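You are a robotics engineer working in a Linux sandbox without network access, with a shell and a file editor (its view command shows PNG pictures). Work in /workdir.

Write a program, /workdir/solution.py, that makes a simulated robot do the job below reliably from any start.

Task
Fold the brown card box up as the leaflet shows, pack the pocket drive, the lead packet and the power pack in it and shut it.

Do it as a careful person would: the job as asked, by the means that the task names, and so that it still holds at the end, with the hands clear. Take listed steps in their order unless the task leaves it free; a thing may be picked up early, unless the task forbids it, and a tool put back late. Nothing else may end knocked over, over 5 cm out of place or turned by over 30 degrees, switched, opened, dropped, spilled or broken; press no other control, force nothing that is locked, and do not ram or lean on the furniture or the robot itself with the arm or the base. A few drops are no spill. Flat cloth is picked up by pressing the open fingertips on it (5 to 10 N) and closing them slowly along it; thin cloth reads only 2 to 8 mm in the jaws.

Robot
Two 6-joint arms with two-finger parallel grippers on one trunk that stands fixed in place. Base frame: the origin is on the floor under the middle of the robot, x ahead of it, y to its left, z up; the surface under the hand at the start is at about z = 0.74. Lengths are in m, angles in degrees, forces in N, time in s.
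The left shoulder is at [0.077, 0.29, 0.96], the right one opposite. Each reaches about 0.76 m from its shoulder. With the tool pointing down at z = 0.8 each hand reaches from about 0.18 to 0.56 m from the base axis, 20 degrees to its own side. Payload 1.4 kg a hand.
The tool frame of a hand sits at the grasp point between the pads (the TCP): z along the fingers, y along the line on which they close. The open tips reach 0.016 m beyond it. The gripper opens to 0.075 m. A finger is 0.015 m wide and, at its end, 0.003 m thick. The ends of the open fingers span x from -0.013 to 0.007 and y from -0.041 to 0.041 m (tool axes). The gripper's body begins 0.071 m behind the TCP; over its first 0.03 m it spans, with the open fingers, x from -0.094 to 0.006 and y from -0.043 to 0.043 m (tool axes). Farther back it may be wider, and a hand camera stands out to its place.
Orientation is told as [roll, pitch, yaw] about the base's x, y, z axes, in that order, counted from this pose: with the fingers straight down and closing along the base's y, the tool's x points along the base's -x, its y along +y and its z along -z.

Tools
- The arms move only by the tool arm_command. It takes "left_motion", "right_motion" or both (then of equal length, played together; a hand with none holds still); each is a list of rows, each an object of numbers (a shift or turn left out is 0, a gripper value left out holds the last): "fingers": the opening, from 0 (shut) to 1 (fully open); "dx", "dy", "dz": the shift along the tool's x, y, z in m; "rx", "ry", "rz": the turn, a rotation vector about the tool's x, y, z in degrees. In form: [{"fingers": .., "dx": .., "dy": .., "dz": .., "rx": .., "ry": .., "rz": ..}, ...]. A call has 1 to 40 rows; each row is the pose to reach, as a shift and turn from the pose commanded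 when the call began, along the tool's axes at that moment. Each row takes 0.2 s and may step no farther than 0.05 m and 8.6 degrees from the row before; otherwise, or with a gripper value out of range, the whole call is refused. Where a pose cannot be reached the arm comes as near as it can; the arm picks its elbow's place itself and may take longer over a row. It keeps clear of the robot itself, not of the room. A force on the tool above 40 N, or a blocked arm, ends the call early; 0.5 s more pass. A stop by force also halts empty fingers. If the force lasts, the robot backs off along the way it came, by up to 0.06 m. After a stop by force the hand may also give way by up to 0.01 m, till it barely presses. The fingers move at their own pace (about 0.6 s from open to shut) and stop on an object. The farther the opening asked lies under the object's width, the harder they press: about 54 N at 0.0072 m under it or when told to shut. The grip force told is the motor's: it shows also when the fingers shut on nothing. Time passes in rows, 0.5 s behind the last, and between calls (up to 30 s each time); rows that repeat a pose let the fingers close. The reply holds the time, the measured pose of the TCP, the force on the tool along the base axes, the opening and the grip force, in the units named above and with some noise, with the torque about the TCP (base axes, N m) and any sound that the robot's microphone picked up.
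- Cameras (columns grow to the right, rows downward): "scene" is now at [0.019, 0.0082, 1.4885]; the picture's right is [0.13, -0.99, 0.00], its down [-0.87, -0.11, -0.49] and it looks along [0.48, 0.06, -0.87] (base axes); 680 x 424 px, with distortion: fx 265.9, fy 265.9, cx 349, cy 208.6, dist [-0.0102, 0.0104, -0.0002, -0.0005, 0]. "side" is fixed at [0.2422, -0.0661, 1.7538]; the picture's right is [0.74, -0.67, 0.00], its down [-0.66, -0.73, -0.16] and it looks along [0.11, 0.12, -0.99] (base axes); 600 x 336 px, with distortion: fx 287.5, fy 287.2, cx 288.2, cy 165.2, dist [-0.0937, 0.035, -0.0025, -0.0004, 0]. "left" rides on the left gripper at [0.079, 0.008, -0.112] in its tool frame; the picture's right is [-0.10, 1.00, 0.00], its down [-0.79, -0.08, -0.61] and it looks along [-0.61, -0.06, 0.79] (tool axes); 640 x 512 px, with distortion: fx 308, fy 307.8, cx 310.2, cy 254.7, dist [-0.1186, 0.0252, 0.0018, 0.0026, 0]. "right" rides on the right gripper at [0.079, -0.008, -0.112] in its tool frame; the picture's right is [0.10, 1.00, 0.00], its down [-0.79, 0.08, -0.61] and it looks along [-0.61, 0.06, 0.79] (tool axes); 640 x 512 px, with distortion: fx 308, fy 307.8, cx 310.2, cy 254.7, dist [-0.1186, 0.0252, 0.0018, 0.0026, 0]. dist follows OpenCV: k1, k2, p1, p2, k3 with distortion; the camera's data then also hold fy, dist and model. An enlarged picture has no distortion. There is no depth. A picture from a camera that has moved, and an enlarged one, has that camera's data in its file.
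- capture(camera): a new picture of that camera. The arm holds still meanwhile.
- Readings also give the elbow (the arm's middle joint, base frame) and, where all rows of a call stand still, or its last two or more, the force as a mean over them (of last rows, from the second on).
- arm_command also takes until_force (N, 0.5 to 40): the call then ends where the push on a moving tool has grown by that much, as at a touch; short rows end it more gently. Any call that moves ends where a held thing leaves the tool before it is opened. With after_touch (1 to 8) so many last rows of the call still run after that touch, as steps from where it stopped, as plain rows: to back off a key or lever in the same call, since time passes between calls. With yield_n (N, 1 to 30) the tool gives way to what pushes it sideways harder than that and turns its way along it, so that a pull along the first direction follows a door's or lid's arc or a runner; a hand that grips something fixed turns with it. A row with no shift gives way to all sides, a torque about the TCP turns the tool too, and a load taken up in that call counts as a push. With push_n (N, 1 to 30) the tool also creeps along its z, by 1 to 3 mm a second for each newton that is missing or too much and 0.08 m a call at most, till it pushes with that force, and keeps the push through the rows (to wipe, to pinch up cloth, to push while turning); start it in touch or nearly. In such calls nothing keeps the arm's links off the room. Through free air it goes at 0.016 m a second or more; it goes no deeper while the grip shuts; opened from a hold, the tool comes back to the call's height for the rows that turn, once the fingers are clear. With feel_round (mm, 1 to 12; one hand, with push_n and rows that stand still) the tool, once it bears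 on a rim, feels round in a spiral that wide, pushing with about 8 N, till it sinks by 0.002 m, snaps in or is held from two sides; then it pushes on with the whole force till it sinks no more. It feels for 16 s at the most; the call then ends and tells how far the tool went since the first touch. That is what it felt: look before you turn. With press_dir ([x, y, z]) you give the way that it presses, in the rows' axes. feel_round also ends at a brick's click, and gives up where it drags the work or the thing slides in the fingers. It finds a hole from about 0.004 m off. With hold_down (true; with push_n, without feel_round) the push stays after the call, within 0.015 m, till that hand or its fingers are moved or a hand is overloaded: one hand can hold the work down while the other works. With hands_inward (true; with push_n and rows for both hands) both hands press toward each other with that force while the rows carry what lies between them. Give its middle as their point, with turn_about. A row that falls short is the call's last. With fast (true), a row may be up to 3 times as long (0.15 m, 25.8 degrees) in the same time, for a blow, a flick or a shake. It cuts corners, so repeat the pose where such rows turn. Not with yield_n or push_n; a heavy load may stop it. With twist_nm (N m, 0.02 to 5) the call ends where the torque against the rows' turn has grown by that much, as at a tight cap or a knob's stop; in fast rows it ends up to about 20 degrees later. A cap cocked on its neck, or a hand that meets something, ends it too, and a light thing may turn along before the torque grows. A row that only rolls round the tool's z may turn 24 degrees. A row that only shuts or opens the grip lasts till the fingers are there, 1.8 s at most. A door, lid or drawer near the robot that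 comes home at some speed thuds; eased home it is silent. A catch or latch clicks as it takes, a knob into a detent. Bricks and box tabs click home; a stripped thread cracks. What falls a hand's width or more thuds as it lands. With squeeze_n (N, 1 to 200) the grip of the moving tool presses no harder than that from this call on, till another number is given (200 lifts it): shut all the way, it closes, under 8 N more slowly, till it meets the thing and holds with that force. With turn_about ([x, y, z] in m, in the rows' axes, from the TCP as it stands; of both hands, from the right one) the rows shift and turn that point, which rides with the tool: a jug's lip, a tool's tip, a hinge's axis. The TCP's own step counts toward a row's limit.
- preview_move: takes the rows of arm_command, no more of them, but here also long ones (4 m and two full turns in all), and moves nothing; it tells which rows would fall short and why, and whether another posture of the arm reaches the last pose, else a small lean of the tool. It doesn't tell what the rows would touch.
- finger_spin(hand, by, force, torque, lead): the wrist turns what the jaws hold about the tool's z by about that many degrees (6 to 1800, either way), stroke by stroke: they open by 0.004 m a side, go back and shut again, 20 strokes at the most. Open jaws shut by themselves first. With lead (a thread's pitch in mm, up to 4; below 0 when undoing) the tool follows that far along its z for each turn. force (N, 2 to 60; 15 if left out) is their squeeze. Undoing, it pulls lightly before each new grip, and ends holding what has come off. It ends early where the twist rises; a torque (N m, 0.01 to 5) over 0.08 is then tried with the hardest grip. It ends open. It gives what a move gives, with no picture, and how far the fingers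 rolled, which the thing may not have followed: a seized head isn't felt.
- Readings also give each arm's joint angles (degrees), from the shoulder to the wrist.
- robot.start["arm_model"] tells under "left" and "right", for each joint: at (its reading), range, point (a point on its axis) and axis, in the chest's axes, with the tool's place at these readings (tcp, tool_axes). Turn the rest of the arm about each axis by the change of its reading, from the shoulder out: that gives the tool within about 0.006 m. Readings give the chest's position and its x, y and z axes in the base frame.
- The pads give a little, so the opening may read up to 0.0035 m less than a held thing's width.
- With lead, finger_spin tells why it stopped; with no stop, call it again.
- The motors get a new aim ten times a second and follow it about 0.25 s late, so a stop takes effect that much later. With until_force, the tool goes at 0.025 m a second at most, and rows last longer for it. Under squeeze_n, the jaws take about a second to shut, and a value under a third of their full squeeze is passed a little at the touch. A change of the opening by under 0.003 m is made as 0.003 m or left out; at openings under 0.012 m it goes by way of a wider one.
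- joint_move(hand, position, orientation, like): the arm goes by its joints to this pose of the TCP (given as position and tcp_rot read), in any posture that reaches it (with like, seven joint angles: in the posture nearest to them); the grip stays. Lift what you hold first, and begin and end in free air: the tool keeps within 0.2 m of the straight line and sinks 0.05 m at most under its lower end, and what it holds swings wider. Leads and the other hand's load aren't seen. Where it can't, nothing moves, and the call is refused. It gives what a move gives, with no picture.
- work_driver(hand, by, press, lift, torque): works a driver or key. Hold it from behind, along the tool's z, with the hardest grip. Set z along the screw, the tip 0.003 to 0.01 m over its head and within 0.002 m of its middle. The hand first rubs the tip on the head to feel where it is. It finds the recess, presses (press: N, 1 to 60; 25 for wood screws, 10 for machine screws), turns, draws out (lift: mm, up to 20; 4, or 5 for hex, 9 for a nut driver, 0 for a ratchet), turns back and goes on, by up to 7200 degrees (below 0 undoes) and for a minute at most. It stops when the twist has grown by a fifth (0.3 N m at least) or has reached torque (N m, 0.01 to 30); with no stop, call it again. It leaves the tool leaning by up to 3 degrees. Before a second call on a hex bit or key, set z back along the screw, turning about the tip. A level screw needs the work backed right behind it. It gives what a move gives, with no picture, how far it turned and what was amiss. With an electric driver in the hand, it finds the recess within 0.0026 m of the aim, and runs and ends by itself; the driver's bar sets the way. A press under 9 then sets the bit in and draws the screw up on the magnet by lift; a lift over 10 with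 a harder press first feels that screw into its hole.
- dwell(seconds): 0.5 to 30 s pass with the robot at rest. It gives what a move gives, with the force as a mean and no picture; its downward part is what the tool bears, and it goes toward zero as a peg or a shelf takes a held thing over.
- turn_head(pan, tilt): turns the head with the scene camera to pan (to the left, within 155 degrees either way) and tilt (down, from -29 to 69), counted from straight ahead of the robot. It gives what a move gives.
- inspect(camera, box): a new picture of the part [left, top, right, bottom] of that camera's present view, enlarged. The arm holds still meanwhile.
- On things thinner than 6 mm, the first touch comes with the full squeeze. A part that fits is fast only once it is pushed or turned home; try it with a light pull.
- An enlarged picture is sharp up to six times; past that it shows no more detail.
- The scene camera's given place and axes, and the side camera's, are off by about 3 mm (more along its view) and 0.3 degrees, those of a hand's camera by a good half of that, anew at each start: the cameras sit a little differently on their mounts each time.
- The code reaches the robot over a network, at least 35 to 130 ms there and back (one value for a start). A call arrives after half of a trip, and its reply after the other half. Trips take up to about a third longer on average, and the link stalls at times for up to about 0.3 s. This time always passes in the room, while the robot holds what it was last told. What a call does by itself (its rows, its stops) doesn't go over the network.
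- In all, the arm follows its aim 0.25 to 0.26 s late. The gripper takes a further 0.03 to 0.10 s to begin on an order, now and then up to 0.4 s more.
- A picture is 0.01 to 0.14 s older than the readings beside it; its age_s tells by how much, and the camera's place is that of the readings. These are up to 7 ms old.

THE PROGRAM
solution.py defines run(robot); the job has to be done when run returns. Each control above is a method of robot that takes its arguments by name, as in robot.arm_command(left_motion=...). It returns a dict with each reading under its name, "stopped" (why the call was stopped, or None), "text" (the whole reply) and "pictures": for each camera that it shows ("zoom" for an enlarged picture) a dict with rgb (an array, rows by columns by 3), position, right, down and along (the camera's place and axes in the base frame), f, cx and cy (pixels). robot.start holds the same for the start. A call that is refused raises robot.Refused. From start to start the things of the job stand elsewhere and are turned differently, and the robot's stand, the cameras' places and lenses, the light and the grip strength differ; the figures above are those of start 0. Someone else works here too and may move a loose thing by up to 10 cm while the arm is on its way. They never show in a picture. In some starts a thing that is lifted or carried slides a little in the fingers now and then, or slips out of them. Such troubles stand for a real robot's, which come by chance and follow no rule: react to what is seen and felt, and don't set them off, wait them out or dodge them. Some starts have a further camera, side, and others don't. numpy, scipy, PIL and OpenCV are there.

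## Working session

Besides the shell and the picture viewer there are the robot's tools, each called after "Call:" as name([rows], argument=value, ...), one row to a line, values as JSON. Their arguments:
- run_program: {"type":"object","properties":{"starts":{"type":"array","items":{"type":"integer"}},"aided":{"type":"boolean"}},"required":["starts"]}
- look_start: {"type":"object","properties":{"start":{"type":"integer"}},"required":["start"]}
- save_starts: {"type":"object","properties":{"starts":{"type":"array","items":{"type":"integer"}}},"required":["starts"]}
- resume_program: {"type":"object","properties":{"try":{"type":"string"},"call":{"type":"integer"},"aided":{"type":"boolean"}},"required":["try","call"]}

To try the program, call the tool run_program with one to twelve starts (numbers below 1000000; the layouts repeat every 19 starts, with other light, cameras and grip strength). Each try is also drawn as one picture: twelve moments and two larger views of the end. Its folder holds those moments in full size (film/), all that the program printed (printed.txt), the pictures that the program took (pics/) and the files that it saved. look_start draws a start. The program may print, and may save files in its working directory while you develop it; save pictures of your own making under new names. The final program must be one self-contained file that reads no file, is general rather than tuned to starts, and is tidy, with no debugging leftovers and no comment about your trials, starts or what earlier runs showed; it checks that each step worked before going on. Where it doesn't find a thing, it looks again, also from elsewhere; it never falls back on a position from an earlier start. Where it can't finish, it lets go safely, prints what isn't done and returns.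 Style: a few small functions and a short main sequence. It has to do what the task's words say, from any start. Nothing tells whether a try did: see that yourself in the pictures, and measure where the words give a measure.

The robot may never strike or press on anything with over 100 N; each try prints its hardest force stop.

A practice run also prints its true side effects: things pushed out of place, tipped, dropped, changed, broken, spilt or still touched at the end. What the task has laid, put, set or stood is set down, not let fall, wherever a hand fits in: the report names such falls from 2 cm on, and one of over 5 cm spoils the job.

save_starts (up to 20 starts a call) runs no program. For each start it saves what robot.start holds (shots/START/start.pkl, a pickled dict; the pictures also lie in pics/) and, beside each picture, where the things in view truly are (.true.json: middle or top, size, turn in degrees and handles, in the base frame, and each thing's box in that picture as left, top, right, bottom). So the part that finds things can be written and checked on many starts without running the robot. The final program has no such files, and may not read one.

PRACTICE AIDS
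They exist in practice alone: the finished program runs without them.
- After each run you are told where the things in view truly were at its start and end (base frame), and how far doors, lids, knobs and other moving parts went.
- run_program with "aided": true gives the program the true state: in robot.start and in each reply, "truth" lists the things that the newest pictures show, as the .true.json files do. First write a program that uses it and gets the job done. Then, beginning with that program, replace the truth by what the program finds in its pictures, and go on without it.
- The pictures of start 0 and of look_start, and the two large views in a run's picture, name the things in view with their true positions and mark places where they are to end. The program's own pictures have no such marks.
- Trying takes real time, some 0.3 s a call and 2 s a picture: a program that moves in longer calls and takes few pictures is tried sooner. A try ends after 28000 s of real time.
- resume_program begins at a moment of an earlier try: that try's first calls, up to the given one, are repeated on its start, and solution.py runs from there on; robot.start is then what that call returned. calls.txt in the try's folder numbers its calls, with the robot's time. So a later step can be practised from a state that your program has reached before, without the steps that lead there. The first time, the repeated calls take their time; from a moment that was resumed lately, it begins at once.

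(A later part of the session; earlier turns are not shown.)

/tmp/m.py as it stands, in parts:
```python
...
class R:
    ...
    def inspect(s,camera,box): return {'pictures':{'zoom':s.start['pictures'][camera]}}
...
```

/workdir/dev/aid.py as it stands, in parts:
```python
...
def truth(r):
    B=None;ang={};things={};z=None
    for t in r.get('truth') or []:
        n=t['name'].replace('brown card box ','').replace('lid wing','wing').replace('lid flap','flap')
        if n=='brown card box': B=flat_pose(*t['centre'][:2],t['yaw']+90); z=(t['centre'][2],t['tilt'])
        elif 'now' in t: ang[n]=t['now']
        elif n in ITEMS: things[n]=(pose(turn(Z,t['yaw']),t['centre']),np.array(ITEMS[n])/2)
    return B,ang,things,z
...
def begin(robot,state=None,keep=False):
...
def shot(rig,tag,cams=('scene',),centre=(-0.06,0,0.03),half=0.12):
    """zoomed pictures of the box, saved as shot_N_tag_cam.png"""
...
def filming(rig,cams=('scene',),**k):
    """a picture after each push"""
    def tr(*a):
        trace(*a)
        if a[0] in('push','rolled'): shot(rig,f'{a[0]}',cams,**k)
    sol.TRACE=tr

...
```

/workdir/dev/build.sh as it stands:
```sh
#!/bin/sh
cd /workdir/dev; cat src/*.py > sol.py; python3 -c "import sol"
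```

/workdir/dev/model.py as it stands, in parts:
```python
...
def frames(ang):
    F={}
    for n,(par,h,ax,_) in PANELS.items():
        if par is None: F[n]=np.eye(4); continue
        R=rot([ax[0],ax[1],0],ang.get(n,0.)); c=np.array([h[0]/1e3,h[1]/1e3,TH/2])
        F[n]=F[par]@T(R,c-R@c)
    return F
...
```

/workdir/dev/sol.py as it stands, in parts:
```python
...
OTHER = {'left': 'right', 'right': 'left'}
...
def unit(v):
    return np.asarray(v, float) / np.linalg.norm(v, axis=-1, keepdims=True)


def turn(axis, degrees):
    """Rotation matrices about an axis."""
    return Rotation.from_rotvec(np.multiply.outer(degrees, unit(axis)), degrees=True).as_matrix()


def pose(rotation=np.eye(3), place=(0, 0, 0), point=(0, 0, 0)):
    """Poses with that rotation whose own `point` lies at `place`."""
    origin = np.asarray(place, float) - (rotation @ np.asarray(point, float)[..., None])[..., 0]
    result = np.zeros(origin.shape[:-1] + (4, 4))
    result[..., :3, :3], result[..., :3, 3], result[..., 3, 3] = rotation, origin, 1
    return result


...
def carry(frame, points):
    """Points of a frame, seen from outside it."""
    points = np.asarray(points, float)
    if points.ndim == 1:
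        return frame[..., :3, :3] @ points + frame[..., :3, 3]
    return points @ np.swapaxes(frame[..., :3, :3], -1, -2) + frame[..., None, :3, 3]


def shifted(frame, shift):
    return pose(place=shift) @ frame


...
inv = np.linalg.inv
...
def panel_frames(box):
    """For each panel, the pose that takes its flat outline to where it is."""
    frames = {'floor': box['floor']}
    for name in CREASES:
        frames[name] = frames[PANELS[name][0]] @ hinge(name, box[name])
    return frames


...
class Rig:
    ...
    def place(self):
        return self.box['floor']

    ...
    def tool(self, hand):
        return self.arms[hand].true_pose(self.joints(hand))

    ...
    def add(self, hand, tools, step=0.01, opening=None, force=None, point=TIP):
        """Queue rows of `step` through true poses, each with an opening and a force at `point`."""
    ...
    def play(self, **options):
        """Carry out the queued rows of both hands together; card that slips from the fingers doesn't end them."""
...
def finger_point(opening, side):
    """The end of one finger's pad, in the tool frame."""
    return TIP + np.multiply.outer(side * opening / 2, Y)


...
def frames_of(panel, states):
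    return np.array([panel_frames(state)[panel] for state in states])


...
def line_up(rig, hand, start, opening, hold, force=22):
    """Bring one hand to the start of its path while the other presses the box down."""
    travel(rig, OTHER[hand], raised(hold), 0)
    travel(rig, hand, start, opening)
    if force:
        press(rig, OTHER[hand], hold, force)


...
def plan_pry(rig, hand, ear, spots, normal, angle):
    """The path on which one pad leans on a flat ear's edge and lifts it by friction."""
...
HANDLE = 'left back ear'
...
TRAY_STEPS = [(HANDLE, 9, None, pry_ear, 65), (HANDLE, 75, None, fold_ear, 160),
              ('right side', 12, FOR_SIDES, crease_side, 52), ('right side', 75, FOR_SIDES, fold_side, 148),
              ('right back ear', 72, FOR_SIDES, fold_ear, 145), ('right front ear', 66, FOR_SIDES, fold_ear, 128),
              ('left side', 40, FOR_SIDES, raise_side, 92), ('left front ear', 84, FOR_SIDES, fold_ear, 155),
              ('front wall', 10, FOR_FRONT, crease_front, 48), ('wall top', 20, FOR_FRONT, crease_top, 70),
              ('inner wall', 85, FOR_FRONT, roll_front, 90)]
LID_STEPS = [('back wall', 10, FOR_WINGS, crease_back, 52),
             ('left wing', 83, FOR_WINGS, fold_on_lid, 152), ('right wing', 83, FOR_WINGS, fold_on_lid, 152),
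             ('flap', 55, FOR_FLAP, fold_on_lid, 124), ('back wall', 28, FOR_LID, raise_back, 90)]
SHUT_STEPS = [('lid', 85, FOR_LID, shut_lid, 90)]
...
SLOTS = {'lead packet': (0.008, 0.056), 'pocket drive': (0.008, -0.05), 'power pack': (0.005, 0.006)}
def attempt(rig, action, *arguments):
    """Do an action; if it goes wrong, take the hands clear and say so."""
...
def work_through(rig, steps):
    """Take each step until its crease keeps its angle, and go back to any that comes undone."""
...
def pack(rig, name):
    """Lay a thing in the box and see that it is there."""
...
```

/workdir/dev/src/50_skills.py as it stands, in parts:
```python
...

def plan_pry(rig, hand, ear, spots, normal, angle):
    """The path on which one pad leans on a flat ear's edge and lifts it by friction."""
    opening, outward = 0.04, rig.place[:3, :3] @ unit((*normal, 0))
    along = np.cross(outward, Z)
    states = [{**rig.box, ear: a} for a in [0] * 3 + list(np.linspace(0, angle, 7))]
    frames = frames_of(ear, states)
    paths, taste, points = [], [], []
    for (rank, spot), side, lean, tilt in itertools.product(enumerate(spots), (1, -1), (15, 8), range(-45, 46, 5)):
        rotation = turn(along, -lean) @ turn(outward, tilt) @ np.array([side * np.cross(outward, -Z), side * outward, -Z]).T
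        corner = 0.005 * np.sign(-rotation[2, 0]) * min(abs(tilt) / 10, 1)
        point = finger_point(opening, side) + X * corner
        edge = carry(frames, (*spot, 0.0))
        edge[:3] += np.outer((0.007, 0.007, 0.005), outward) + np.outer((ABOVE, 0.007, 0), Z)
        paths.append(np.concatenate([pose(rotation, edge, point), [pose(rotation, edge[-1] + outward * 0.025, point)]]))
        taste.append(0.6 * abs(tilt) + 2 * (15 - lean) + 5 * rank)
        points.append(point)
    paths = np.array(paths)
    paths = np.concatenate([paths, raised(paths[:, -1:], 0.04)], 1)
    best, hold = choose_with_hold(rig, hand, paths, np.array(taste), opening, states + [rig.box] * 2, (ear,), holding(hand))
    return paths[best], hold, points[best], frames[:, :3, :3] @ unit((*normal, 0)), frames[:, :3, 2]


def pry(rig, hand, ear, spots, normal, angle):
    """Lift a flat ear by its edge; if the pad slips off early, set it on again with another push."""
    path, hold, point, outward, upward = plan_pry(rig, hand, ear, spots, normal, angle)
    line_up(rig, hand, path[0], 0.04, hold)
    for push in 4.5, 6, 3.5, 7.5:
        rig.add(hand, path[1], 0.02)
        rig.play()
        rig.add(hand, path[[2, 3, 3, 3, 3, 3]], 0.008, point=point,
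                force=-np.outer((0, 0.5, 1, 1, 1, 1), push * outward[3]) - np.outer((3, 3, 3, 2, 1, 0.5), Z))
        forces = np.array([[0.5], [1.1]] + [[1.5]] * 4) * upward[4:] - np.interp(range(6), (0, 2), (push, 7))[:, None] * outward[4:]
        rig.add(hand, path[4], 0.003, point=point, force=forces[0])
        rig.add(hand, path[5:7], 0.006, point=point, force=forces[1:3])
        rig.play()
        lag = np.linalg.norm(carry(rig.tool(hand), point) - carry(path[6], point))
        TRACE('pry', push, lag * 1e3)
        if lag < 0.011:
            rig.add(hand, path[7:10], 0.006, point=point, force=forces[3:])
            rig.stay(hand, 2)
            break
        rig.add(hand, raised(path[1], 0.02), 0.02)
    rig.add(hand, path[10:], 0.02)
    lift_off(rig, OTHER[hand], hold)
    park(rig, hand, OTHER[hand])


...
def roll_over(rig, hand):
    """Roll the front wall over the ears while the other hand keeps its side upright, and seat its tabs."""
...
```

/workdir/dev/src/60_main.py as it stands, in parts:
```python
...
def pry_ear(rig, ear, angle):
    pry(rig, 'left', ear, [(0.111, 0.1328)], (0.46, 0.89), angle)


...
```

Call:
resume_program(try="046_start13", call=63, aided=true)

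```text
start 13: the program ran to its end; ended at 186 s after 21 calls; force stops 0; side effects: none; picture: runs/058_start13/film.png
truly, at the start (base frame, m): brown card box middle [0.417, 0.084, 0.741], turned -81.0 degrees; pocket drive middle [0.426, -0.117, 0.748], turned 98.0 degrees; brown card box inside top [0.419, 0.084, 0.743], turned -81.0 degrees; lead packet middle [0.612, -0.09, 0.751], turned -21.0 degrees; power pack middle [0.603, 0.322, 0.753], turned 16.0 degrees; brown card box right front ear middle [0.338, -0.048, 0.741], turned to -0.0 degrees (shut 90.0, open 0.0); brown card box left front ear middle [0.302, 0.186, 0.741], turned to -0.0 degrees (shut 90.0, open 0.0); brown card box front wall middle [0.322, 0.069, 0.741], turned to -0.0 degrees (shut 90.0, open 0.0); brown card box wall top middle [0.298, 0.065, 0.741], turned to -0.0 degrees (shut 90.0, open 0.0); brown card box inner wall middle [0.273, 0.062, 0.741], turned to 0.0 degrees (shut 90.0, open 0.0); brown card box left side middle [0.399, 0.201, 0.741], turned to 0.0 degrees (shut 90.0, open 0.0); brown card box right side middle [0.435, -0.033, 0.741], turned to 0.0 degrees (shut 90.0, open 0.0); brown card box left back ear middle [0.493, 0.215, 0.741], turned to 0.0 degrees (shut 90.0, open 0.0); brown card box back wall middle [0.512, 0.098, 0.741], turned to -0.0 degrees (shut 90.0, open 0.0); brown card box right back ear middle [0.529, -0.018, 0.741], turned to 0.0 degrees (shut 90.0, open 0.0); blue usb plug middle [0.3, 0.428, 0.744], turned -90.0 degrees
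truly, at the end (base frame, m): brown card box middle [0.417, 0.083, 0.742], turned -81.0 degrees; pocket drive middle [0.451, -0.144, 0.748], turned 179.0 degrees; brown card box inside top [0.418, 0.084, 0.743], turned -81.0 degrees; lead packet middle [0.567, -0.143, 0.751], turned -1.0 degrees; power pack middle [0.298, 0.348, 0.753], turned 0.0 degrees; brown card box left front ear middle [0.302, 0.185, 0.742], turned to 0.0 degrees (shut 90.0, open 0.0); brown card box left side middle [0.399, 0.2, 0.741], turned to -0.0 degrees (shut 90.0, open 0.0); blue usb plug middle [0.3, 0.428, 0.744], turned -90.0 degrees; brown card box left back ear middle [0.467, 0.21, 0.766], turned to 95.0 degrees (shut 90.0, open 0.0); red usb plug middle [0.3, 0.47, 0.744], turned -90.0 degrees; blue usb lead middle [0.455, 0.415, 0.743]; brown card box front wall middle [0.322, 0.069, 0.742], turned to -0.0 degrees (shut 90.0, open 0.0); brown card box wall top middle [0.298, 0.065, 0.741], turned to -0.0 degrees (shut 90.0, open 0.0); brown card box inner wall middle [0.273, 0.062, 0.741], turned to -0.0 degrees (shut 90.0, open 0.0); red usb lead middle [0.455, 0.457, 0.743]; brown card box right front ear middle [0.338, -0.048, 0.742], turned to -0.0 degrees (shut 90.0, open 0.0)
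truly, parts that move: brown card box right front ear turns from 90 (shut) to 0 (open) degrees: -0 at the start, -0 to -0 on the way, -0 at the end; brown card box left front ear turns from 90 (shut) to 0 (open) degrees: -0 at the start, -0 to -0 on the way, 0 at the end; brown card box front wall turns from 90 (shut) to 0 (open) degrees: -0 at the start, -0 to -0 on the way, -0 at the end; brown card box wall top turns from 90 (shut) to 0 (open) degrees: -0 at the start, -0 to -0 on the way, -0 at the end; brown card box inner wall turns from 90 (shut) to 0 (open) degrees: 0 at the start, 0 to 0 on the way, -0 at the end; brown card box left side turns from 90 (shut) to 0 (open) degrees: 0 at the start, 0 to 3.4 on the way, -0 at the end; brown card box right side turns from 90 (shut) to 0 (open) degrees: 0 at the start, 0 to 0 on the way, 0 at the end; brown card box left back ear turns from 90 (shut) to 0 (open) degrees: 0 at the start, -0.1 to 162.3 on the way, 95 at the end
63 STEP left back ear pry_ear 0 t=124
  plan l lbe 8 up 4,27 cam -90,44 tip 107,119,5 | up -17,3 cam 65,-75 tip 0,0,3
pry 4.5 25.3
pry 6 23.0
pry 3.5 23.8
pry 7.5 3.9
75 SEEN 0.80 lbe=40 rs=3 at [416.5  79.8] 8.9
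75 STEP left back ear fold_ear 0 t=158
  plan l lbe 21 up 3,17 cam 2,-99 tip 114,117,23 | up -3,-17 cam -36,92 tip 0,0,3
84 SEEN 0.85 iw=-3 lbe=94 lw=3 at [416.2  79. ] 8.8
True
```

```bash
cd /workdir; cat > dev/prytest.py <<'EOF'
from aid import *
def geometry(rig,side,lean,tilt,toe,spot=(0.111,0.1328),normal=(0.46,0.89),angles=(0,4,8,12,16,20,25,30)):
    opening, outward = 0.04, rig.place[:3, :3] @ unit((*normal, 0)); along = np.cross(outward, Z)
    states=[{**rig.box,HANDLE:a} for a in [0]*3+list(angles)]; frames=frames_of(HANDLE,states)
    R=turn(along, -lean) @ turn(outward, tilt) @ np.array([side * np.cross(outward, -Z), side * outward, -Z]).T
    c=np.sign(-R[2,0]) if tilt else 1.0
    R=min((turn(Z,s*toe)@R for s in (1,-1)),key=lambda r:np.sign(toe)*c*r[:,0]@outward)
    point=finger_point(opening,side)+X*0.005*c*(abs(tilt)+abs(toe)>0)
    edge=carry(frames,(*spot,0.0)); edge[:3]+=np.outer((0.007,0.007,0.005),outward)+np.outer((0.03,0.007,0),Z)
    return pose(R,edge,point),point,frames[:,:3,:3]@unit((*normal,0)),frames[:,:3,2],states
def test(rig,variants,top=99):
    hand='left'; robot=rig.robot
    path, hold, *_ = plan_pry(rig, hand, HANDLE, [(0.111, 0.1328)], (0.46, 0.89), 65)
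    side=1 if path[3][:3,1]@rig.place[:3,1]>0 else -1
    line_up(rig, hand, path[0], 0.04, hold); rig.play()
    for lean,tilt,toe,push in variants:
        path,point,outward,upward,states=geometry(rig,side,lean,tilt,toe)
        slack,balls=rig.arms[hand].balls(path,0.04)
        if slack.min()<3: print(lean,tilt,toe,'skip'); continue
        rig.add(hand,path[:2],0.02); rig.play(); robot.inspect(camera='left',box=[200,200,440,392])
        rig.add(hand, path[[2,3,3,3,3,3]], 0.008, point=point, force=-np.outer((0, 0.5, 1, 1, 1, 1), push * outward[3]) - np.outer((3, 3, 3, 2, 1, 0.5), Z)); rig.play()
        p0=carry(rig.tool(hand),point); off=(p0-carry(path[3],point)); res=[]
        for k in range(4,len(path)):
            rig.add(hand, path[k], 0.006, point=point, force=-push*outward[k]+min(states[k][HANDLE]/12,1.5)*upward[k]); rig.play()
            a=truth(rig.reading)[1]; F=panel_frames({**rig.box,HANDLE:a.get(HANDLE,0),'left side':a.get('left side',0)})[HANDLE]
            d=(carry(inv(F),carry(rig.tool(hand),point))-carry(inv(rig.place),p0))*1e3
            res.append(f"{a.get(HANDLE,np.nan):.0f}/{a.get('left side',np.nan):.0f}:({d[:2]@(.46,.89):.1f},{d[:2]@(.89,-.46):.1f},{d[2]:.1f})")
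            if d[2]>6 or a.get(HANDLE,0)>top: break
        rig.add(hand,shifted(path[k],outward[3]*0.008+0.01*Z),0.01); rig.add(hand,path[0],0.02); rig.play()
        print((lean,tilt,toe,push),f'z0={off[2]*1e3:.1f} out={off@outward[3]*1e3:.1f}',' '.join(res),'rest',truth(rig.reading)[1].get(HANDLE))
EOF
cat > solution.py <<'EOF'
import os; os.environ['OMP_NUM_THREADS']='1'
import sys; sys.path.insert(0,'/workdir/dev')
from prytest import *
def run(robot):
    rig=begin(robot,'/workdir/runs/046_start13/state_63.pkl')
    test(rig,[(15,-5,0,4.5),(15,-5,0,7),(15,-5,-8,7),(15,-5,10,7),(15,-15,0,7),(15,-15,12,7),(15,-15,12,4.5),(25,-15,12,7),(8,-15,12,7)],top=11)
EOF
```

```text
(no output)
```

Call:
resume_program(try="046_start13", call=63, aided=true)

```text
start 13: the program ran to its end; ended at 207 s after 69 calls; force stops 0; side effects: kit box is still touched; picture: runs/059_start13/film.png
truly, at the start (base frame, m): brown card box middle [0.417, 0.084, 0.741], turned -81.0 degrees; pocket drive middle [0.426, -0.117, 0.748], turned 98.0 degrees; brown card box inside top [0.419, 0.084, 0.743], turned -81.0 degrees; lead packet middle [0.612, -0.09, 0.751], turned -21.0 degrees; power pack middle [0.603, 0.322, 0.753], turned 16.0 degrees; brown card box right front ear middle [0.338, -0.048, 0.741], turned to -0.0 degrees (shut 90.0, open 0.0); brown card box left front ear middle [0.302, 0.186, 0.741], turned to -0.0 degrees (shut 90.0, open 0.0); brown card box front wall middle [0.322, 0.069, 0.741], turned to -0.0 degrees (shut 90.0, open 0.0); brown card box wall top middle [0.298, 0.065, 0.741], turned to -0.0 degrees (shut 90.0, open 0.0); brown card box inner wall middle [0.273, 0.062, 0.741], turned to 0.0 degrees (shut 90.0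, open 0.0); brown card box left side middle [0.399, 0.201, 0.741], turned to 0.0 degrees (shut 90.0, open 0.0); brown card box right side middle [0.435, -0.033, 0.741], turned to 0.0 degrees (shut 90.0, open 0.0); brown card box left back ear middle [0.493, 0.215, 0.741], turned to 0.0 degrees (shut 90.0, open 0.0); brown card box back wall middle [0.512, 0.098, 0.741], turned to -0.0 degrees (shut 90.0, open 0.0); brown card box right back ear middle [0.529, -0.018, 0.741], turned to 0.0 degrees (shut 90.0, open 0.0); blue usb plug middle [0.3, 0.428, 0.744], turned -90.0 degrees
truly, at the end (base frame, m): brown card box middle [0.417, 0.083, 0.741], turned -82.0 degrees; pocket drive middle [0.451, -0.144, 0.748], turned 179.0 degrees; brown card box inside top [0.418, 0.083, 0.743], turned -82.0 degrees; lead packet middle [0.567, -0.143, 0.751], turned -1.0 degrees; power pack middle [0.298, 0.348, 0.753], turned 0.0 degrees; brown card box left back ear middle [0.494, 0.213, 0.743], turned to 3.3 degrees (shut 90.0, open 0.0); brown card box front wall middle [0.322, 0.069, 0.741], turned to -0.0 degrees (shut 90.0, open 0.0); brown card box left lid wing middle [0.588, 0.217, 0.741], turned to 0.0 degrees (shut 90.0, open 0.0); brown card box back wall middle [0.511, 0.097, 0.741], turned to 0.0 degrees (shut 90.0, open 0.0); brown card box wall top middle [0.297, 0.065, 0.741], turned to -0.0 degrees (shut 90.0, open 0.0); brown card box left side middle [0.399, 0.2, 0.742], turned to 1.2 degrees (shut 90.0, open 0.0); brown card box right side middle [0.434, -0.034, 0.741], turned to 0.0 degrees (shut 90.0, open 0.0); brown card box inner wall middle [0.273, 0.062, 0.741], turned to -0.0 degrees (shut 90.0, open 0.0); brown card box left front ear middle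 [0.303, 0.185, 0.742], turned to 0.0 degrees (shut 90.0, open 0.0); brown card box right front ear middle [0.337, -0.048, 0.742], turned to -0.0 degrees (shut 90.0, open 0.0); brown card box lid middle [0.601, 0.11, 0.741], turned to -0.0 degrees (shut 90.0, open 0.0)
truly, parts that move: brown card box right front ear turns from 90 (shut) to 0 (open) degrees: -0 at the start, -0 to -0 on the way, -0 at the end; brown card box left front ear turns from 90 (shut) to 0 (open) degrees: -0 at the start, -0 to -0 on the way, 0 at the end; brown card box front wall turns from 90 (shut) to 0 (open) degrees: -0 at the start, -0 to -0 on the way, -0 at the end; brown card box wall top turns from 90 (shut) to 0 (open) degrees: -0 at the start, -0 to -0 on the way, -0 at the end; brown card box inner wall turns from 90 (shut) to 0 (open) degrees: 0 at the start, 0 to 0 on the way, -0 at the end; brown card box left side turns from 90 (shut) to 0 (open) degrees: 0 at the start, 0 to 3.4 on the way, 1.2 at the end; brown card box right side turns from 90 (shut) to 0 (open) degrees: 0 at the start, 0 to 0 on the way, 0 at the end; brown card box left back ear turns from 90 (shut) to 0 (open) degrees: 0 at the start, -0.1 to 14 on the way, 3.3 at the end
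  plan l lbe 8 up 4,27 cam -90,44 tip 107,119,5 | up -17,3 cam 65,-75 tip 0,0,3
(15, -5, 0, 4.5) z0=1.1 out=-2.8 0/0:(0.1,-0.2,1.0) 2/0:(0.3,-0.3,0.8) 9/2:(0.1,-0.3,0.8) 10/2:(0.1,-0.0,1.5) -0/1:(-13.2,-5.8,13.1) rest -0.1
(15, -5, 0, 7) z0=1.1 out=-4.4 0/1:(0.6,-0.0,0.4) 4/1:(0.8,-0.1,0.3) 7/2:(1.0,-0.2,0.3) 9/3:(0.1,0.1,0.4) 14/3:(0.3,0.1,0.9) rest 2.6
(15, -5, -8, 7) z0=1.2 out=-3.5 3/1:(-0.0,-0.0,-1.5) 6/1:(-0.1,-0.0,-0.8) 8/1:(-0.3,0.1,-0.4) 12/3:(-0.2,0.1,0.2) rest 2.7
(15, -5, 10, 7) z0=0.8 out=-4.6 4/1:(-0.2,0.2,-1.3) 7/1:(-0.4,0.2,-1.1) 11/2:(-0.4,0.2,-1.1) rest 3.2
(15, -15, 0, 7) z0=1.3 out=-5.0 4/1:(-0.0,0.1,-2.1) 7/1:(0.2,0.1,-1.9) 12/2:(-0.2,-0.0,-2.2) rest 3.2
(15, -15, 12, 7) z0=1.5 out=-4.9 4/1:(-0.3,0.0,-2.4) 8/1:(-0.2,-0.1,-2.7) 13/2:(-0.2,-0.3,-2.7) rest 3.2
(15, -15, 12, 4.5) z0=0.6 out=-3.6 4/1:(-0.2,0.4,-1.8) 8/1:(-0.5,0.2,-1.5) 12/1:(-0.2,0.1,-1.6) rest 3.7
(25, -15, 12, 7) z0=1.4 out=-5.4 4/1:(-0.1,0.5,-1.9) 7/1:(0.2,0.2,-1.7) 14/2:(0.1,-0.2,-2.6) rest 3.0
(8, -15, 12, 7) z0=0.7 out=-5.3 5/1:(0.4,0.2,-2.3) 8/1:(-0.2,0.6,-2.1) 12/2:(-0.1,0.3,-2.2) rest 3.3
```

```bash
cd /workdir; python - <<'EOF'
p='dev/src/50_skills.py'; s=open(p).read()
a=s.index("    for push in 4.5, 6, 3.5, 7.5:"); b=s.index("        lag = np.linalg.norm(carry(rig.tool(hand), point) - carry(path[6], point))")
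s=s[:a]+'''    for push in 8.5, 10, 7, 11:
        rig.add(hand, path[1], 0.02)
        rig.play()
        rig.add(OTHER[hand], hold, 0.002, force=0.5 * push * outward[3] - 22 * Z)
        rig.add(hand, path[[2, 3, 3, 3, 3, 3]], 0.008, point=point,
                force=-np.outer((0, 0.5, 1, 1, 1, 1), push * outward[3]) - np.outer((3, 3, 3, 2, 1, 0.5), Z))
        forces = np.array([[0.5], [1.1]] + [[1.5]] * 4) * upward[4:] - np.linspace(push, 7, 6)[:, None] * outward[4:]
        rig.add(hand, path[4], 0.003, point=point, force=forces[0])
        rig.add(hand, path[5:7], 0.006, point=point, force=forces[1:3])
        rig.play()
'''+s[b:]
open(p,'w').write(s)
EOF
sh dev/build.sh; cat > solution.py <<'EOF'
import os; os.environ['OMP_NUM_THREADS']='1'
import sys; sys.path.insert(0,'/workdir/dev')
from aid import *
def run(robot):
    rig=begin(robot,'/workdir/runs/046_start13/state_63.pkl',keep=True)
    print(attempt(rig,do_rest))
def do_rest(rig):
    work_through(rig, TRAY_STEPS)
    work_through(rig, LID_STEPS)
    for name in SLOTS:
        pack(rig, name)
    work_through(rig, SHUT_STEPS)
EOF
```

```text
(no output)
```

Call:
resume_program(try="046_start13", call=63, aided=true)

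```text
start 13: the program ran to its end; ended at 494 s after 130 calls; force stops 0; side effects: kit box front is still touched; kit box inner is still touched; kit box does not stay where it was left; picture: runs/060_start13/film.png
truly, at the start (base frame, m): brown card box middle [0.417, 0.084, 0.741], turned -81.0 degrees; pocket drive middle [0.426, -0.117, 0.748], turned 98.0 degrees; brown card box inside top [0.419, 0.084, 0.743], turned -81.0 degrees; lead packet middle [0.612, -0.09, 0.751], turned -21.0 degrees; power pack middle [0.603, 0.322, 0.753], turned 16.0 degrees; brown card box right front ear middle [0.338, -0.048, 0.741], turned to -0.0 degrees (shut 90.0, open 0.0); brown card box left front ear middle [0.302, 0.186, 0.741], turned to -0.0 degrees (shut 90.0, open 0.0); brown card box front wall middle [0.322, 0.069, 0.741], turned to -0.0 degrees (shut 90.0, open 0.0); brown card box wall top middle [0.298, 0.065, 0.741], turned to -0.0 degrees (shut 90.0, open 0.0); brown card box inner wall middle [0.273, 0.062, 0.741], turned to 0.0 degrees (shut 90.0, open 0.0); brown card box left side middle [0.399, 0.201, 0.741], turned to 0.0 degrees (shut 90.0, open 0.0); brown card box right side middle [0.435, -0.033, 0.741], turned to 0.0 degrees (shut 90.0, open 0.0); brown card box left back ear middle [0.493, 0.215, 0.741], turned to 0.0 degrees (shut 90.0, open 0.0); brown card box back wall middle [0.512, 0.098, 0.741], turned to -0.0 degrees (shut 90.0, open 0.0); brown card box right back ear middle [0.529, -0.018, 0.741], turned to 0.0 degrees (shut 90.0, open 0.0); blue usb plug middle [0.3, 0.428, 0.744], turned -90.0 degrees
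truly, at the end (base frame, m): brown card box middle [0.326, -0.278, 0.941], turned -117.0 degrees; pocket drive middle [0.451, -0.144, 0.748], turned 179.0 degrees; lead packet middle [0.567, -0.143, 0.751], turned -1.0 degrees; power pack middle [0.298, 0.348, 0.753], turned 0.0 degrees; brown card box right front ear middle [0.278, -0.307, 1.027], turned to 89.2 degrees (shut 90.0, open 0.0); brown card box wall top middle [0.323, -0.249, 1.022], turned to 76.4 degrees (shut 90.0, open 0.0); brown card box front wall middle [0.305, -0.244, 1.009], turned to 85.5 degrees (shut 90.0, open 0.0); brown card box inner wall middle [0.324, -0.257, 1.0], turned to 54.9 degrees (shut 90.0, open 0.0); brown card box right side middle [0.3, -0.365, 0.983], turned to 88.1 degrees (shut 90.0, open 0.0); brown card box left front ear middle [0.338, -0.187, 0.986], turned to 89.1 degrees (shut 90.0, open 0.0); brown card box right back ear middle [0.346, -0.379, 0.925], turned to 88.7 degrees (shut 90.0, open 0.0); brown card box left side middle [0.384, -0.199, 0.926], turned to 88.1 degrees (shut 90.0, open 0.0); brown card box back wall middle [0.372, -0.325, 0.872], turned to -0.2 degrees (shut 90.0, open 0.0); brown card box left back ear middle [0.411, -0.256, 0.878], turned to 76.9 degrees (shut 90.0, open 0.0); brown card box lid middle [0.416, -0.37, 0.807], turned to 0.3 degrees (shut 90.0, open 0.0); brown card box right lid wing middle [0.371, -0.464, 0.837], turned to 1.4 degrees (shut 90.0, open 0.0)
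truly, parts that move: brown card box right front ear turns from 90 (shut) to 0 (open) degrees: -0 at the start, -21.2 to 133.9 on the way, 89.2 at the end; brown card box left front ear turns from 90 (shut) to 0 (open) degrees: -0 at the start, -0 to 154.3 on the way, 89.1 at the end; brown card box front wall turns from 90 (shut) to 0 (open) degrees: -0 at the start, -0 to 90.7 on the way, 85.5 at the end; brown card box wall top turns from 90 (shut) to 0 (open) degrees: -0 at the start, -0 to 98.7 on the way, 76.4 at the end; brown card box inner wall turns from 90 (shut) to 0 (open) degrees: 0 at the start, 0 to 74.7 on the way, 54.9 at the end; brown card box left side turns from 90 (shut) to 0 (open) degrees: 0 at the start, -10 to 92.2 on the way, 88.1 at the end; brown card box right side turns from 90 (shut) to 0 (open) degrees: 0 at the start, 0 to 143.6 on the way, 88.1 at the end; brown card box left back ear turns from 90 (shut) to 0 (open) degrees: 0 at the start, -0.1 to 164.3 on the way, 76.9 at the end
8 tip 0,0,3
101 SEEN 0.84 bw=4 fw=4 iw=-5 lbe=94 lfe=3 ls=4 lid=-4 rbe=-4 rfe=-6 rs=82 wt=-4 at [415.4  88.1] 10.1 TRUE fw=0 wt=-0 iw=-0
101 STEP right back ear fold_ear 0 t=241
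  plan r rbe 52 up -39,-27 cam -92,22 tip 108,-108,26 | up 6,34 cam -98,-15 tip 0,0,3
110 SEEN 0.87 bw=3 fw=4 iw=-6 lbe=94 ls=4 lid=-3 rbe=89 rfe=-7 rs=82 wt=-5 at [416.   88.7] 10.1 TRUE fw=0 wt=-0 iw=-0
110 STEP right front ear fold_ear 0 t=273
  plan r rfe 21 up -36,-11 cam 61,-78 tip -120,-116,13 | up 17,-3 cam -34,-94 tip 0,0,3
stop None [[3.6, -2.6, 5.7], [0.3, -0.4, -1.5]] {'right hand out of reach, approached as far as the arm can': 'row 9 (row 9: the arm would meet the other arm; short by 0.004 m and 0.0 degrees)'}
Setback: a hand was stopped: out of reach
stop None [[-0.7, -0.1, -2.4], [-1.4, -2.8, -0.9]] {'right hand out of reach, approached as far as the arm can': 'row 6 (row 6: the arm would meet the other arm; short by 0.014 m and 0.0 degrees)'}
123 SEEN 0.81 fw=4 iw=-5 lbe=92 ls=4 rbe=88 rfe=74 rs=77 wt=-4 at [416.8  88.9] 10.1 TRUE fw=0 wt=-0 iw=-0
123 STEP left side raise_side 0 t=311
  plan l lbe 44 up 0,63 cam 0,77 tip 71,107,31 | up -52,-8 cam 56,-78 tip 0,0,4
134 SEEN 0.80 iw=-4 lbe=87 ls=48 rbe=89 rfe=74 rs=77 at [418.5  81.8] 7.4 TRUE iw=-0
134 STEP left front ear fold_ear 0 t=346
  plan l lfe 32 up -19,-15 cam -58,-78 tip -117,127,18 | up -6,-50 cam -83,-45 tip 0,0,4
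143 SEEN 0.81 iw=-3 lbe=87 lfe=91 ls=41 rbe=89 rfe=74 rs=76 at [418.9  81.8] 7.4 TRUE iw=-0
143 STEP front wall crease_front 0 t=379
bring 1 [385.   67.8] 53.0
  plan l lbe 1 up 4,-2 cam -23,97 tip 43,106,32 | False
148 SEEN 0.89 iw=-3 lbe=87 lfe=90 ls=43 lid=-3 rbe=90 rfe=74 rs=75 rw=3 at [383.   66.2] 52.0
  plan l lbe 42 up -13,45 cam 3,89 tip 65,89,57 | up -60,-27 cam -79,29 tip -87,0,5
158 SEEN 0.81 bw=3 flap=4 fw=26 iw=-3 lbe=89 lfe=89 ls=43 lw=-3 lid=-5 rbe=90 rfe=73 rs=75 rw=4 at [383.2  68.6] 52.8 TRUE bw=-0 lid=0
158 STEP wall top crease_top 0 t=425
  plan r iw 35 up -59,-4 cam 3,100 tip -149,-60,3 | up 0,0 cam -60,80 tip -87,0,2
167 SEEN 0.89 bw=3 flap=5 fw=19 iw=5 lbe=89 lfe=89 ls=43 lw=-3 lid=-5 rbe=90 rfe=74 rs=75 rw=3 wt=29 at [382.9  72.4] 54.3 TRUE bw=-0 lid=0 iw=1
167 STEP inner wall roll_front 0 t=452
  plan r fw 0 up -22,-17 cam 0,-98 tip -144,-28,44 | False
  plan l lbe 31 up 8,19 cam -16,97 tip 70,85,31 | False
  plan l fw 36 up 0,34 cam -100,0 tip -67,85,46 | False
rolled 19.2 0
Setback: something is caught in the front wall
poor 0.03
Setback: the box is not in view
False
```

```bash
cd /workdir/runs/060_start13; head -22 printed.txt | cut -c1-170; tail -45 calls.txt | cut -c1-150; ls film
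```

```text
63 STEP left back ear pry_ear 0 t=124
  plan l lbe 8 up 4,27 cam -90,44 tip 107,119,5 | up -17,3 cam 65,-75 tip 0,0,3
pry 8.5 26.4
pry 10 23.7
pry 7 5.6
73 SEEN 0.79 lbe=42 at [416.8  79.9] 8.9
73 STEP left back ear fold_ear 0 t=153
  plan l lbe 21 up 3,17 cam 2,-99 tip 113,117,24 | up -3,-17 cam -36,92 tip 0,0,3
82 SEEN 0.90 iw=-3 lbe=95 at [416.4  79.8] 8.9
82 STEP right side crease_side 0 t=181
  plan l lbe 33 up -5,75 cam 7,67 tip 68,109,58 | up 0,0 cam -66,75 tip 0,-113,2
92 SEEN 0.74 bw=3 fw=4 iw=-4 lbe=94 ls=3 lid=-3 rs=28 wt=-3 at [416.   87.6] 10.1 TRUE iw=-0
92 STEP right side fold_side 0 t=216
  plan r rs 40 up 0,0 cam -64,77 tip -30,-141,10 | up 6,34 cam -98,18 tip 0,0,3
101 SEEN 0.84 bw=4 fw=4 iw=-5 lbe=94 lfe=3 ls=4 lid=-4 rbe=-4 rfe=-6 rs=82 wt=-4 at [415.4  88.1] 10.1 TRUE fw=0 wt=-0 iw=-0
101 STEP right back ear fold_ear 0 t=241
  plan r rbe 52 up -39,-27 cam -92,22 tip 108,-108,26 | up 6,34 cam -98,-15 tip 0,0,3
110 SEEN 0.87 bw=3 fw=4 iw=-6 lbe=94 ls=4 lid=-3 rbe=89 rfe=-7 rs=82 wt=-5 at [416.   88.7] 10.1 TRUE fw=0 wt=-0 iw=-0
110 STEP right front ear fold_ear 0 t=273
  plan r rfe 21 up -36,-11 cam 61,-78 tip -120,-116,13 | up 17,-3 cam -34,-94 tip 0,0,3
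stop None [[3.6, -2.6, 5.7], [0.3, -0.4, -1.5]] {'right hand out of reach, approached as far as the arm can': 'row 9 (row 9: the arm would meet the other arm; short by 0.
Setback: a hand was stopped: out of reach
149 405.0 s arm_command
150 407.2 s arm_command
151 410.2 s arm_command
152 411.0 s arm_command
153 414.6 s dwell
154 423.5 s arm_command
155 424.8 s arm_command
156 424.9 s inspect
157 425.0 s inspect
158 425.1 s inspect
159 436.6 s arm_command
160 438.8 s arm_command
161 441.0 s arm_command
162 441.8 s arm_command
163 446.4 s dwell
164 452.3 s arm_command
165 452.4 s inspect
166 452.6 s inspect
167 452.7 s inspect
168 459.2 s arm_command
169 462.6 s arm_command
170 467.6 s arm_command
171 469.4 s arm_command
172 470.6 s arm_command
173 471.7 s arm_command
174 472.9 s arm_command
175 473.9 s arm_command
176 474.9 s arm_command
177 476.1 s arm_command
178 477.6 s arm_command
179 478.4 s arm_command
180 480.9 s arm_command
181 486.6 s arm_command
182 487.4 s joint_move
183 488.2 s joint_move
184 488.3 s inspect
185 488.4 s inspect
186 488.6 s inspect
187 489.5 s inspect
188 489.8 s inspect
189 489.9 s inspect
190 490.0 s inspect
191 491.9 s arm_command
192 492.7 s joint_move
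193 493.5 s joint_move
00_119s.png
01_140s.png
02_165s.png
03_192s.png
04_216s.png
05_241s.png
06_288s.png
07_326s.png
08_365s.png
09_410s.png
10_463s.png
11_494s.png
```

View /workdir/runs/060_start13/film.png

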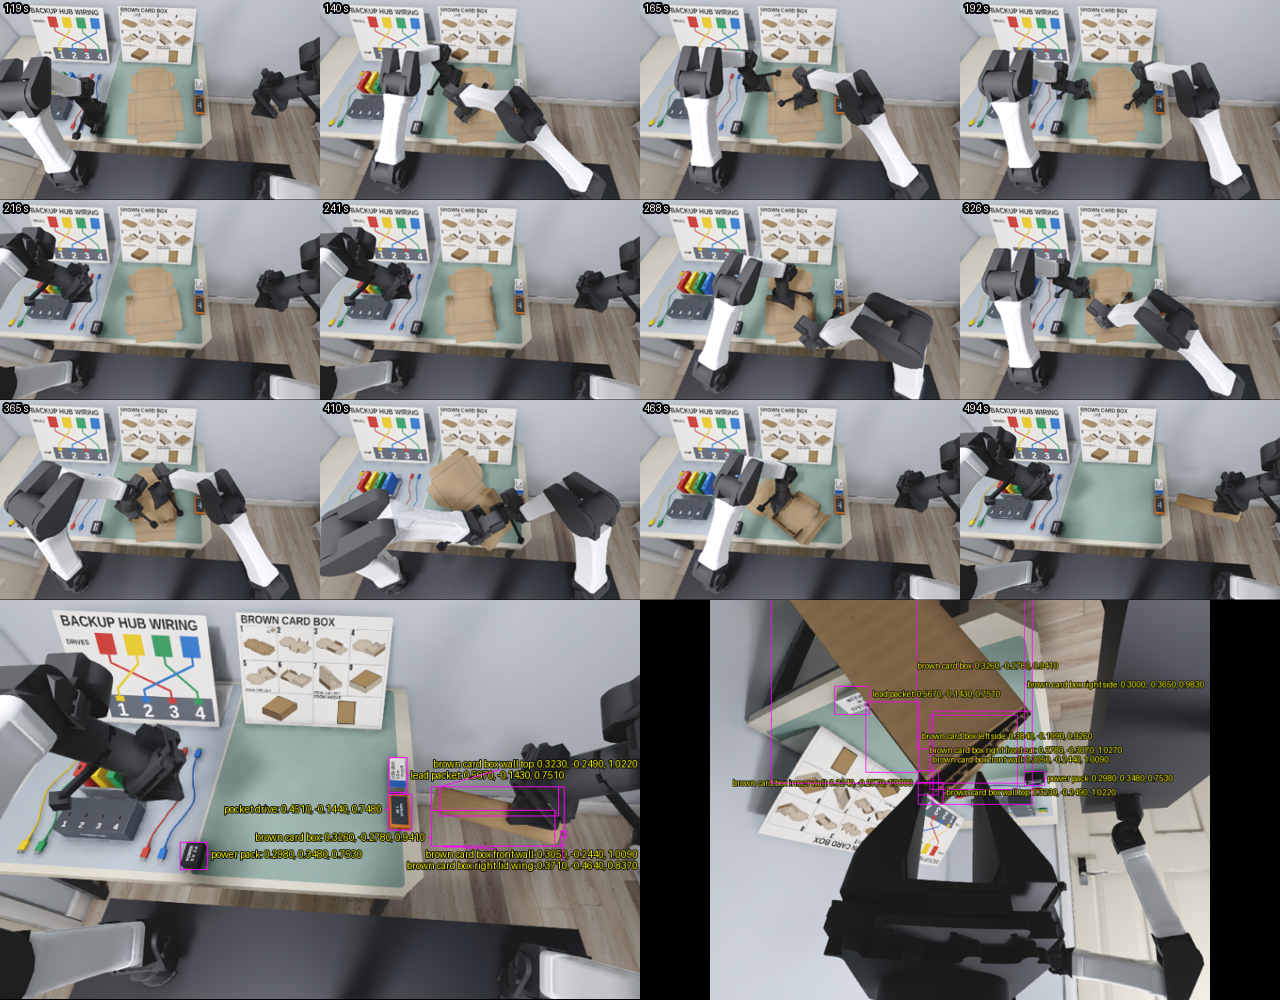

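```bash
cd /workdir; cat > solution.py <<'EOF'
import os; os.environ['OMP_NUM_THREADS']='1'
import sys; sys.path.insert(0,'/workdir/dev')
from prytest import *
def run(robot):
    rig=begin(robot,'/workdir/runs/046_start13/state_63.pkl')
    test(rig,[(7,-15,12,7)],top=99)
EOF
```

```text
(no output)
```

Call:
resume_program(try="046_start13", call=63, aided=true)

```text
start 13: the program ran to its end; ended at 143 s after 12 calls; force stops 0; side effects: kit box is still touched; picture: runs/061_start13/film.png
truly, at the start (base frame, m): brown card box middle [0.417, 0.084, 0.741], turned -81.0 degrees; pocket drive middle [0.426, -0.117, 0.748], turned 98.0 degrees; brown card box inside top [0.419, 0.084, 0.743], turned -81.0 degrees; lead packet middle [0.612, -0.09, 0.751], turned -21.0 degrees; power pack middle [0.603, 0.322, 0.753], turned 16.0 degrees; brown card box right front ear middle [0.338, -0.048, 0.741], turned to -0.0 degrees (shut 90.0, open 0.0); brown card box left front ear middle [0.302, 0.186, 0.741], turned to -0.0 degrees (shut 90.0, open 0.0); brown card box front wall middle [0.322, 0.069, 0.741], turned to -0.0 degrees (shut 90.0, open 0.0); brown card box wall top middle [0.298, 0.065, 0.741], turned to -0.0 degrees (shut 90.0, open 0.0); brown card box inner wall middle [0.273, 0.062, 0.741], turned to 0.0 degrees (shut 90.0, open 0.0); brown card box left side middle [0.399, 0.201, 0.741], turned to 0.0 degrees (shut 90.0, open 0.0); brown card box right side middle [0.435, -0.033, 0.741], turned to 0.0 degrees (shut 90.0, open 0.0); brown card box left back ear middle [0.493, 0.215, 0.741], turned to 0.0 degrees (shut 90.0, open 0.0); brown card box back wall middle [0.512, 0.098, 0.741], turned to -0.0 degrees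 (shut 90.0, open 0.0); brown card box right back ear middle [0.529, -0.018, 0.741], turned to 0.0 degrees (shut 90.0, open 0.0); blue usb plug middle [0.3, 0.428, 0.744], turned -90.0 degrees
truly, at the end (base frame, m): brown card box middle [0.417, 0.084, 0.741], turned -81.0 degrees; pocket drive middle [0.451, -0.144, 0.748], turned 179.0 degrees; brown card box inside top [0.418, 0.084, 0.743], turned -81.0 degrees; lead packet middle [0.567, -0.143, 0.751], turned -1.0 degrees; power pack middle [0.298, 0.348, 0.753], turned 0.0 degrees; brown card box left back ear middle [0.493, 0.214, 0.745], turned to 7.1 degrees (shut 90.0, open 0.0); brown card box front wall middle [0.322, 0.069, 0.741], turned to -0.0 degrees (shut 90.0, open 0.0); brown card box left lid wing middle [0.587, 0.219, 0.741], turned to 0.0 degrees (shut 90.0, open 0.0); brown card box back wall middle [0.512, 0.098, 0.741], turned to 0.0 degrees (shut 90.0, open 0.0); brown card box wall top middle [0.298, 0.065, 0.741], turned to -0.0 degrees (shut 90.0, open 0.0); brown card box left side middle [0.399, 0.2, 0.742], turned to 0.8 degrees (shut 90.0, open 0.0); brown card box right side middle [0.435, -0.033, 0.741], turned to 0.0 degrees (shut 90.0, open 0.0); brown card box inner wall middle [0.273, 0.062, 0.741], turned to -0.0 degrees (shut 90.0, open 0.0); brown card box lid middle [0.601, 0.112, 0.741], turned to -0.0 degrees (shut 90.0, open 0.0); brown card box left front ear middle [0.302, 0.185, 0.742], turned to 0.0 degrees (shut 90.0, open 0.0); brown card box right front ear middle [0.338, -0.048, 0.742], turned to -0.0 degrees (shut 90.0, open 0.0)
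truly, parts that move: brown card box right front ear turns from 90 (shut) to 0 (open) degrees: -0 at the start, -0 to -0 on the way, -0 at the end; brown card box left front ear turns from 90 (shut) to 0 (open) degrees: -0 at the start, -0 to -0 on the way, 0 at the end; brown card box front wall turns from 90 (shut) to 0 (open) degrees: -0 at the start, -0 to -0 on the way, -0 at the end; brown card box wall top turns from 90 (shut) to 0 (open) degrees: -0 at the start, -0 to -0 on the way, -0 at the end; brown card box inner wall turns from 90 (shut) to 0 (open) degrees: 0 at the start, 0 to 0 on the way, -0 at the end; brown card box left side turns from 90 (shut) to 0 (open) degrees: 0 at the start, 0 to 4.4 on the way, 0.8 at the end; brown card box right side turns from 90 (shut) to 0 (open) degrees: 0 at the start, 0 to 0 on the way, 0 at the end; brown card box left back ear turns from 90 (shut) to 0 (open) degrees: 0 at the start, 0 to 25.1 on the way, 7.1 at the end
  plan l lbe 8 up 4,27 cam -90,44 tip 107,119,5 | up -17,3 cam 65,-75 tip 0,0,3
(7, -15, 12, 7) z0=0.0 out=-4.1 0/0:(0.2,0.4,1.0) 3/0:(0.2,0.4,1.3) 7/1:(0.3,0.5,1.3) 10/2:(0.2,0.6,1.5) 14/3:(0.3,0.4,1.5) 20/3:(0.7,0.5,1.5) 25/4:(0.7,0.5,1.5) rest 7.1
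```

```bash
cd /workdir; python - <<'EOF'
p='dev/src/50_skills.py'; s=open(p).read()
a=s.index("    for (rank, spot), side, lean, tilt in itertools.product(enumerate(spots), (1, -1), (15, 8)"); b=s.index("        edge = carry(frames, (*spot, 0.0))")
s=s[:a]+'''    for side, lean, tilt, sense in itertools.product((1, -1), (7, 15), range(10, 46, 5), (1, -1)):
        rotation = (turn(Z, -12 * sense) @ turn(along, -lean) @ turn(outward, tilt * sense)
                    @ np.array([-side * along, side * outward, -Z]).T)
        point = finger_point(opening, side) - X * 0.005 * np.sign(rotation[2, 0])
'''+s[b:]
s=s.replace("taste.append(0.6 * abs(tilt) + 2 * (15 - lean) + 5 * rank)","taste.append(0.6 * abs(tilt - 15) + 3 * (lean - 7))")
s=s.replace('def plan_pry(rig, hand, ear, spots, normal, angle):\n    """The path on which one pad leans on a flat ear\'s edge and lifts it by friction."""','def plan_pry(rig, hand, ear, spot, normal, angle):\n    """The path on which the lowest corner of one pad leans on a flat ear\'s edge and lifts it by friction."""')
s=s.replace("def pry(rig, hand, ear, spots, normal, angle):","def pry(rig, hand, ear, spot, normal, angle):").replace("plan_pry(rig, hand, ear, spots, normal, angle)","plan_pry(rig, hand, ear, spot, normal, angle)")
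s=s.replace("for push in 8.5, 10, 7, 11:","for push in 7.5, 9, 6, 10:")
open(p,'w').write(s)
p='dev/src/60_main.py'; s=open(p).read()
s=s.replace("pry(rig, 'left', ear, [(0.111, 0.1328)], (0.46, 0.89), angle)","pry(rig, 'left', ear, (0.111, 0.1328), (0.46, 0.89), angle)")
open(p,'w').write(s)
EOF
sh dev/build.sh; cat > solution.py <<'EOF'
import os; os.environ['OMP_NUM_THREADS']='1'
import sys; sys.path.insert(0,'/workdir/dev')
from aid import *
import aid
def run(robot):
    rig=begin(robot,'/workdir/runs/060_start13/state_167.pkl',keep=True)
    aid.VERBOSE=True
    filming(rig,('scene',),centre=(-0.07,0,0.02),half=0.1)
    try: roll_over(rig,'right')
    except Setback as e: print(e)
    shot(rig,'end',('right','left'),centre=(-0.07,0,0.02),half=0.1)
EOF
```

```text
(no output)
```

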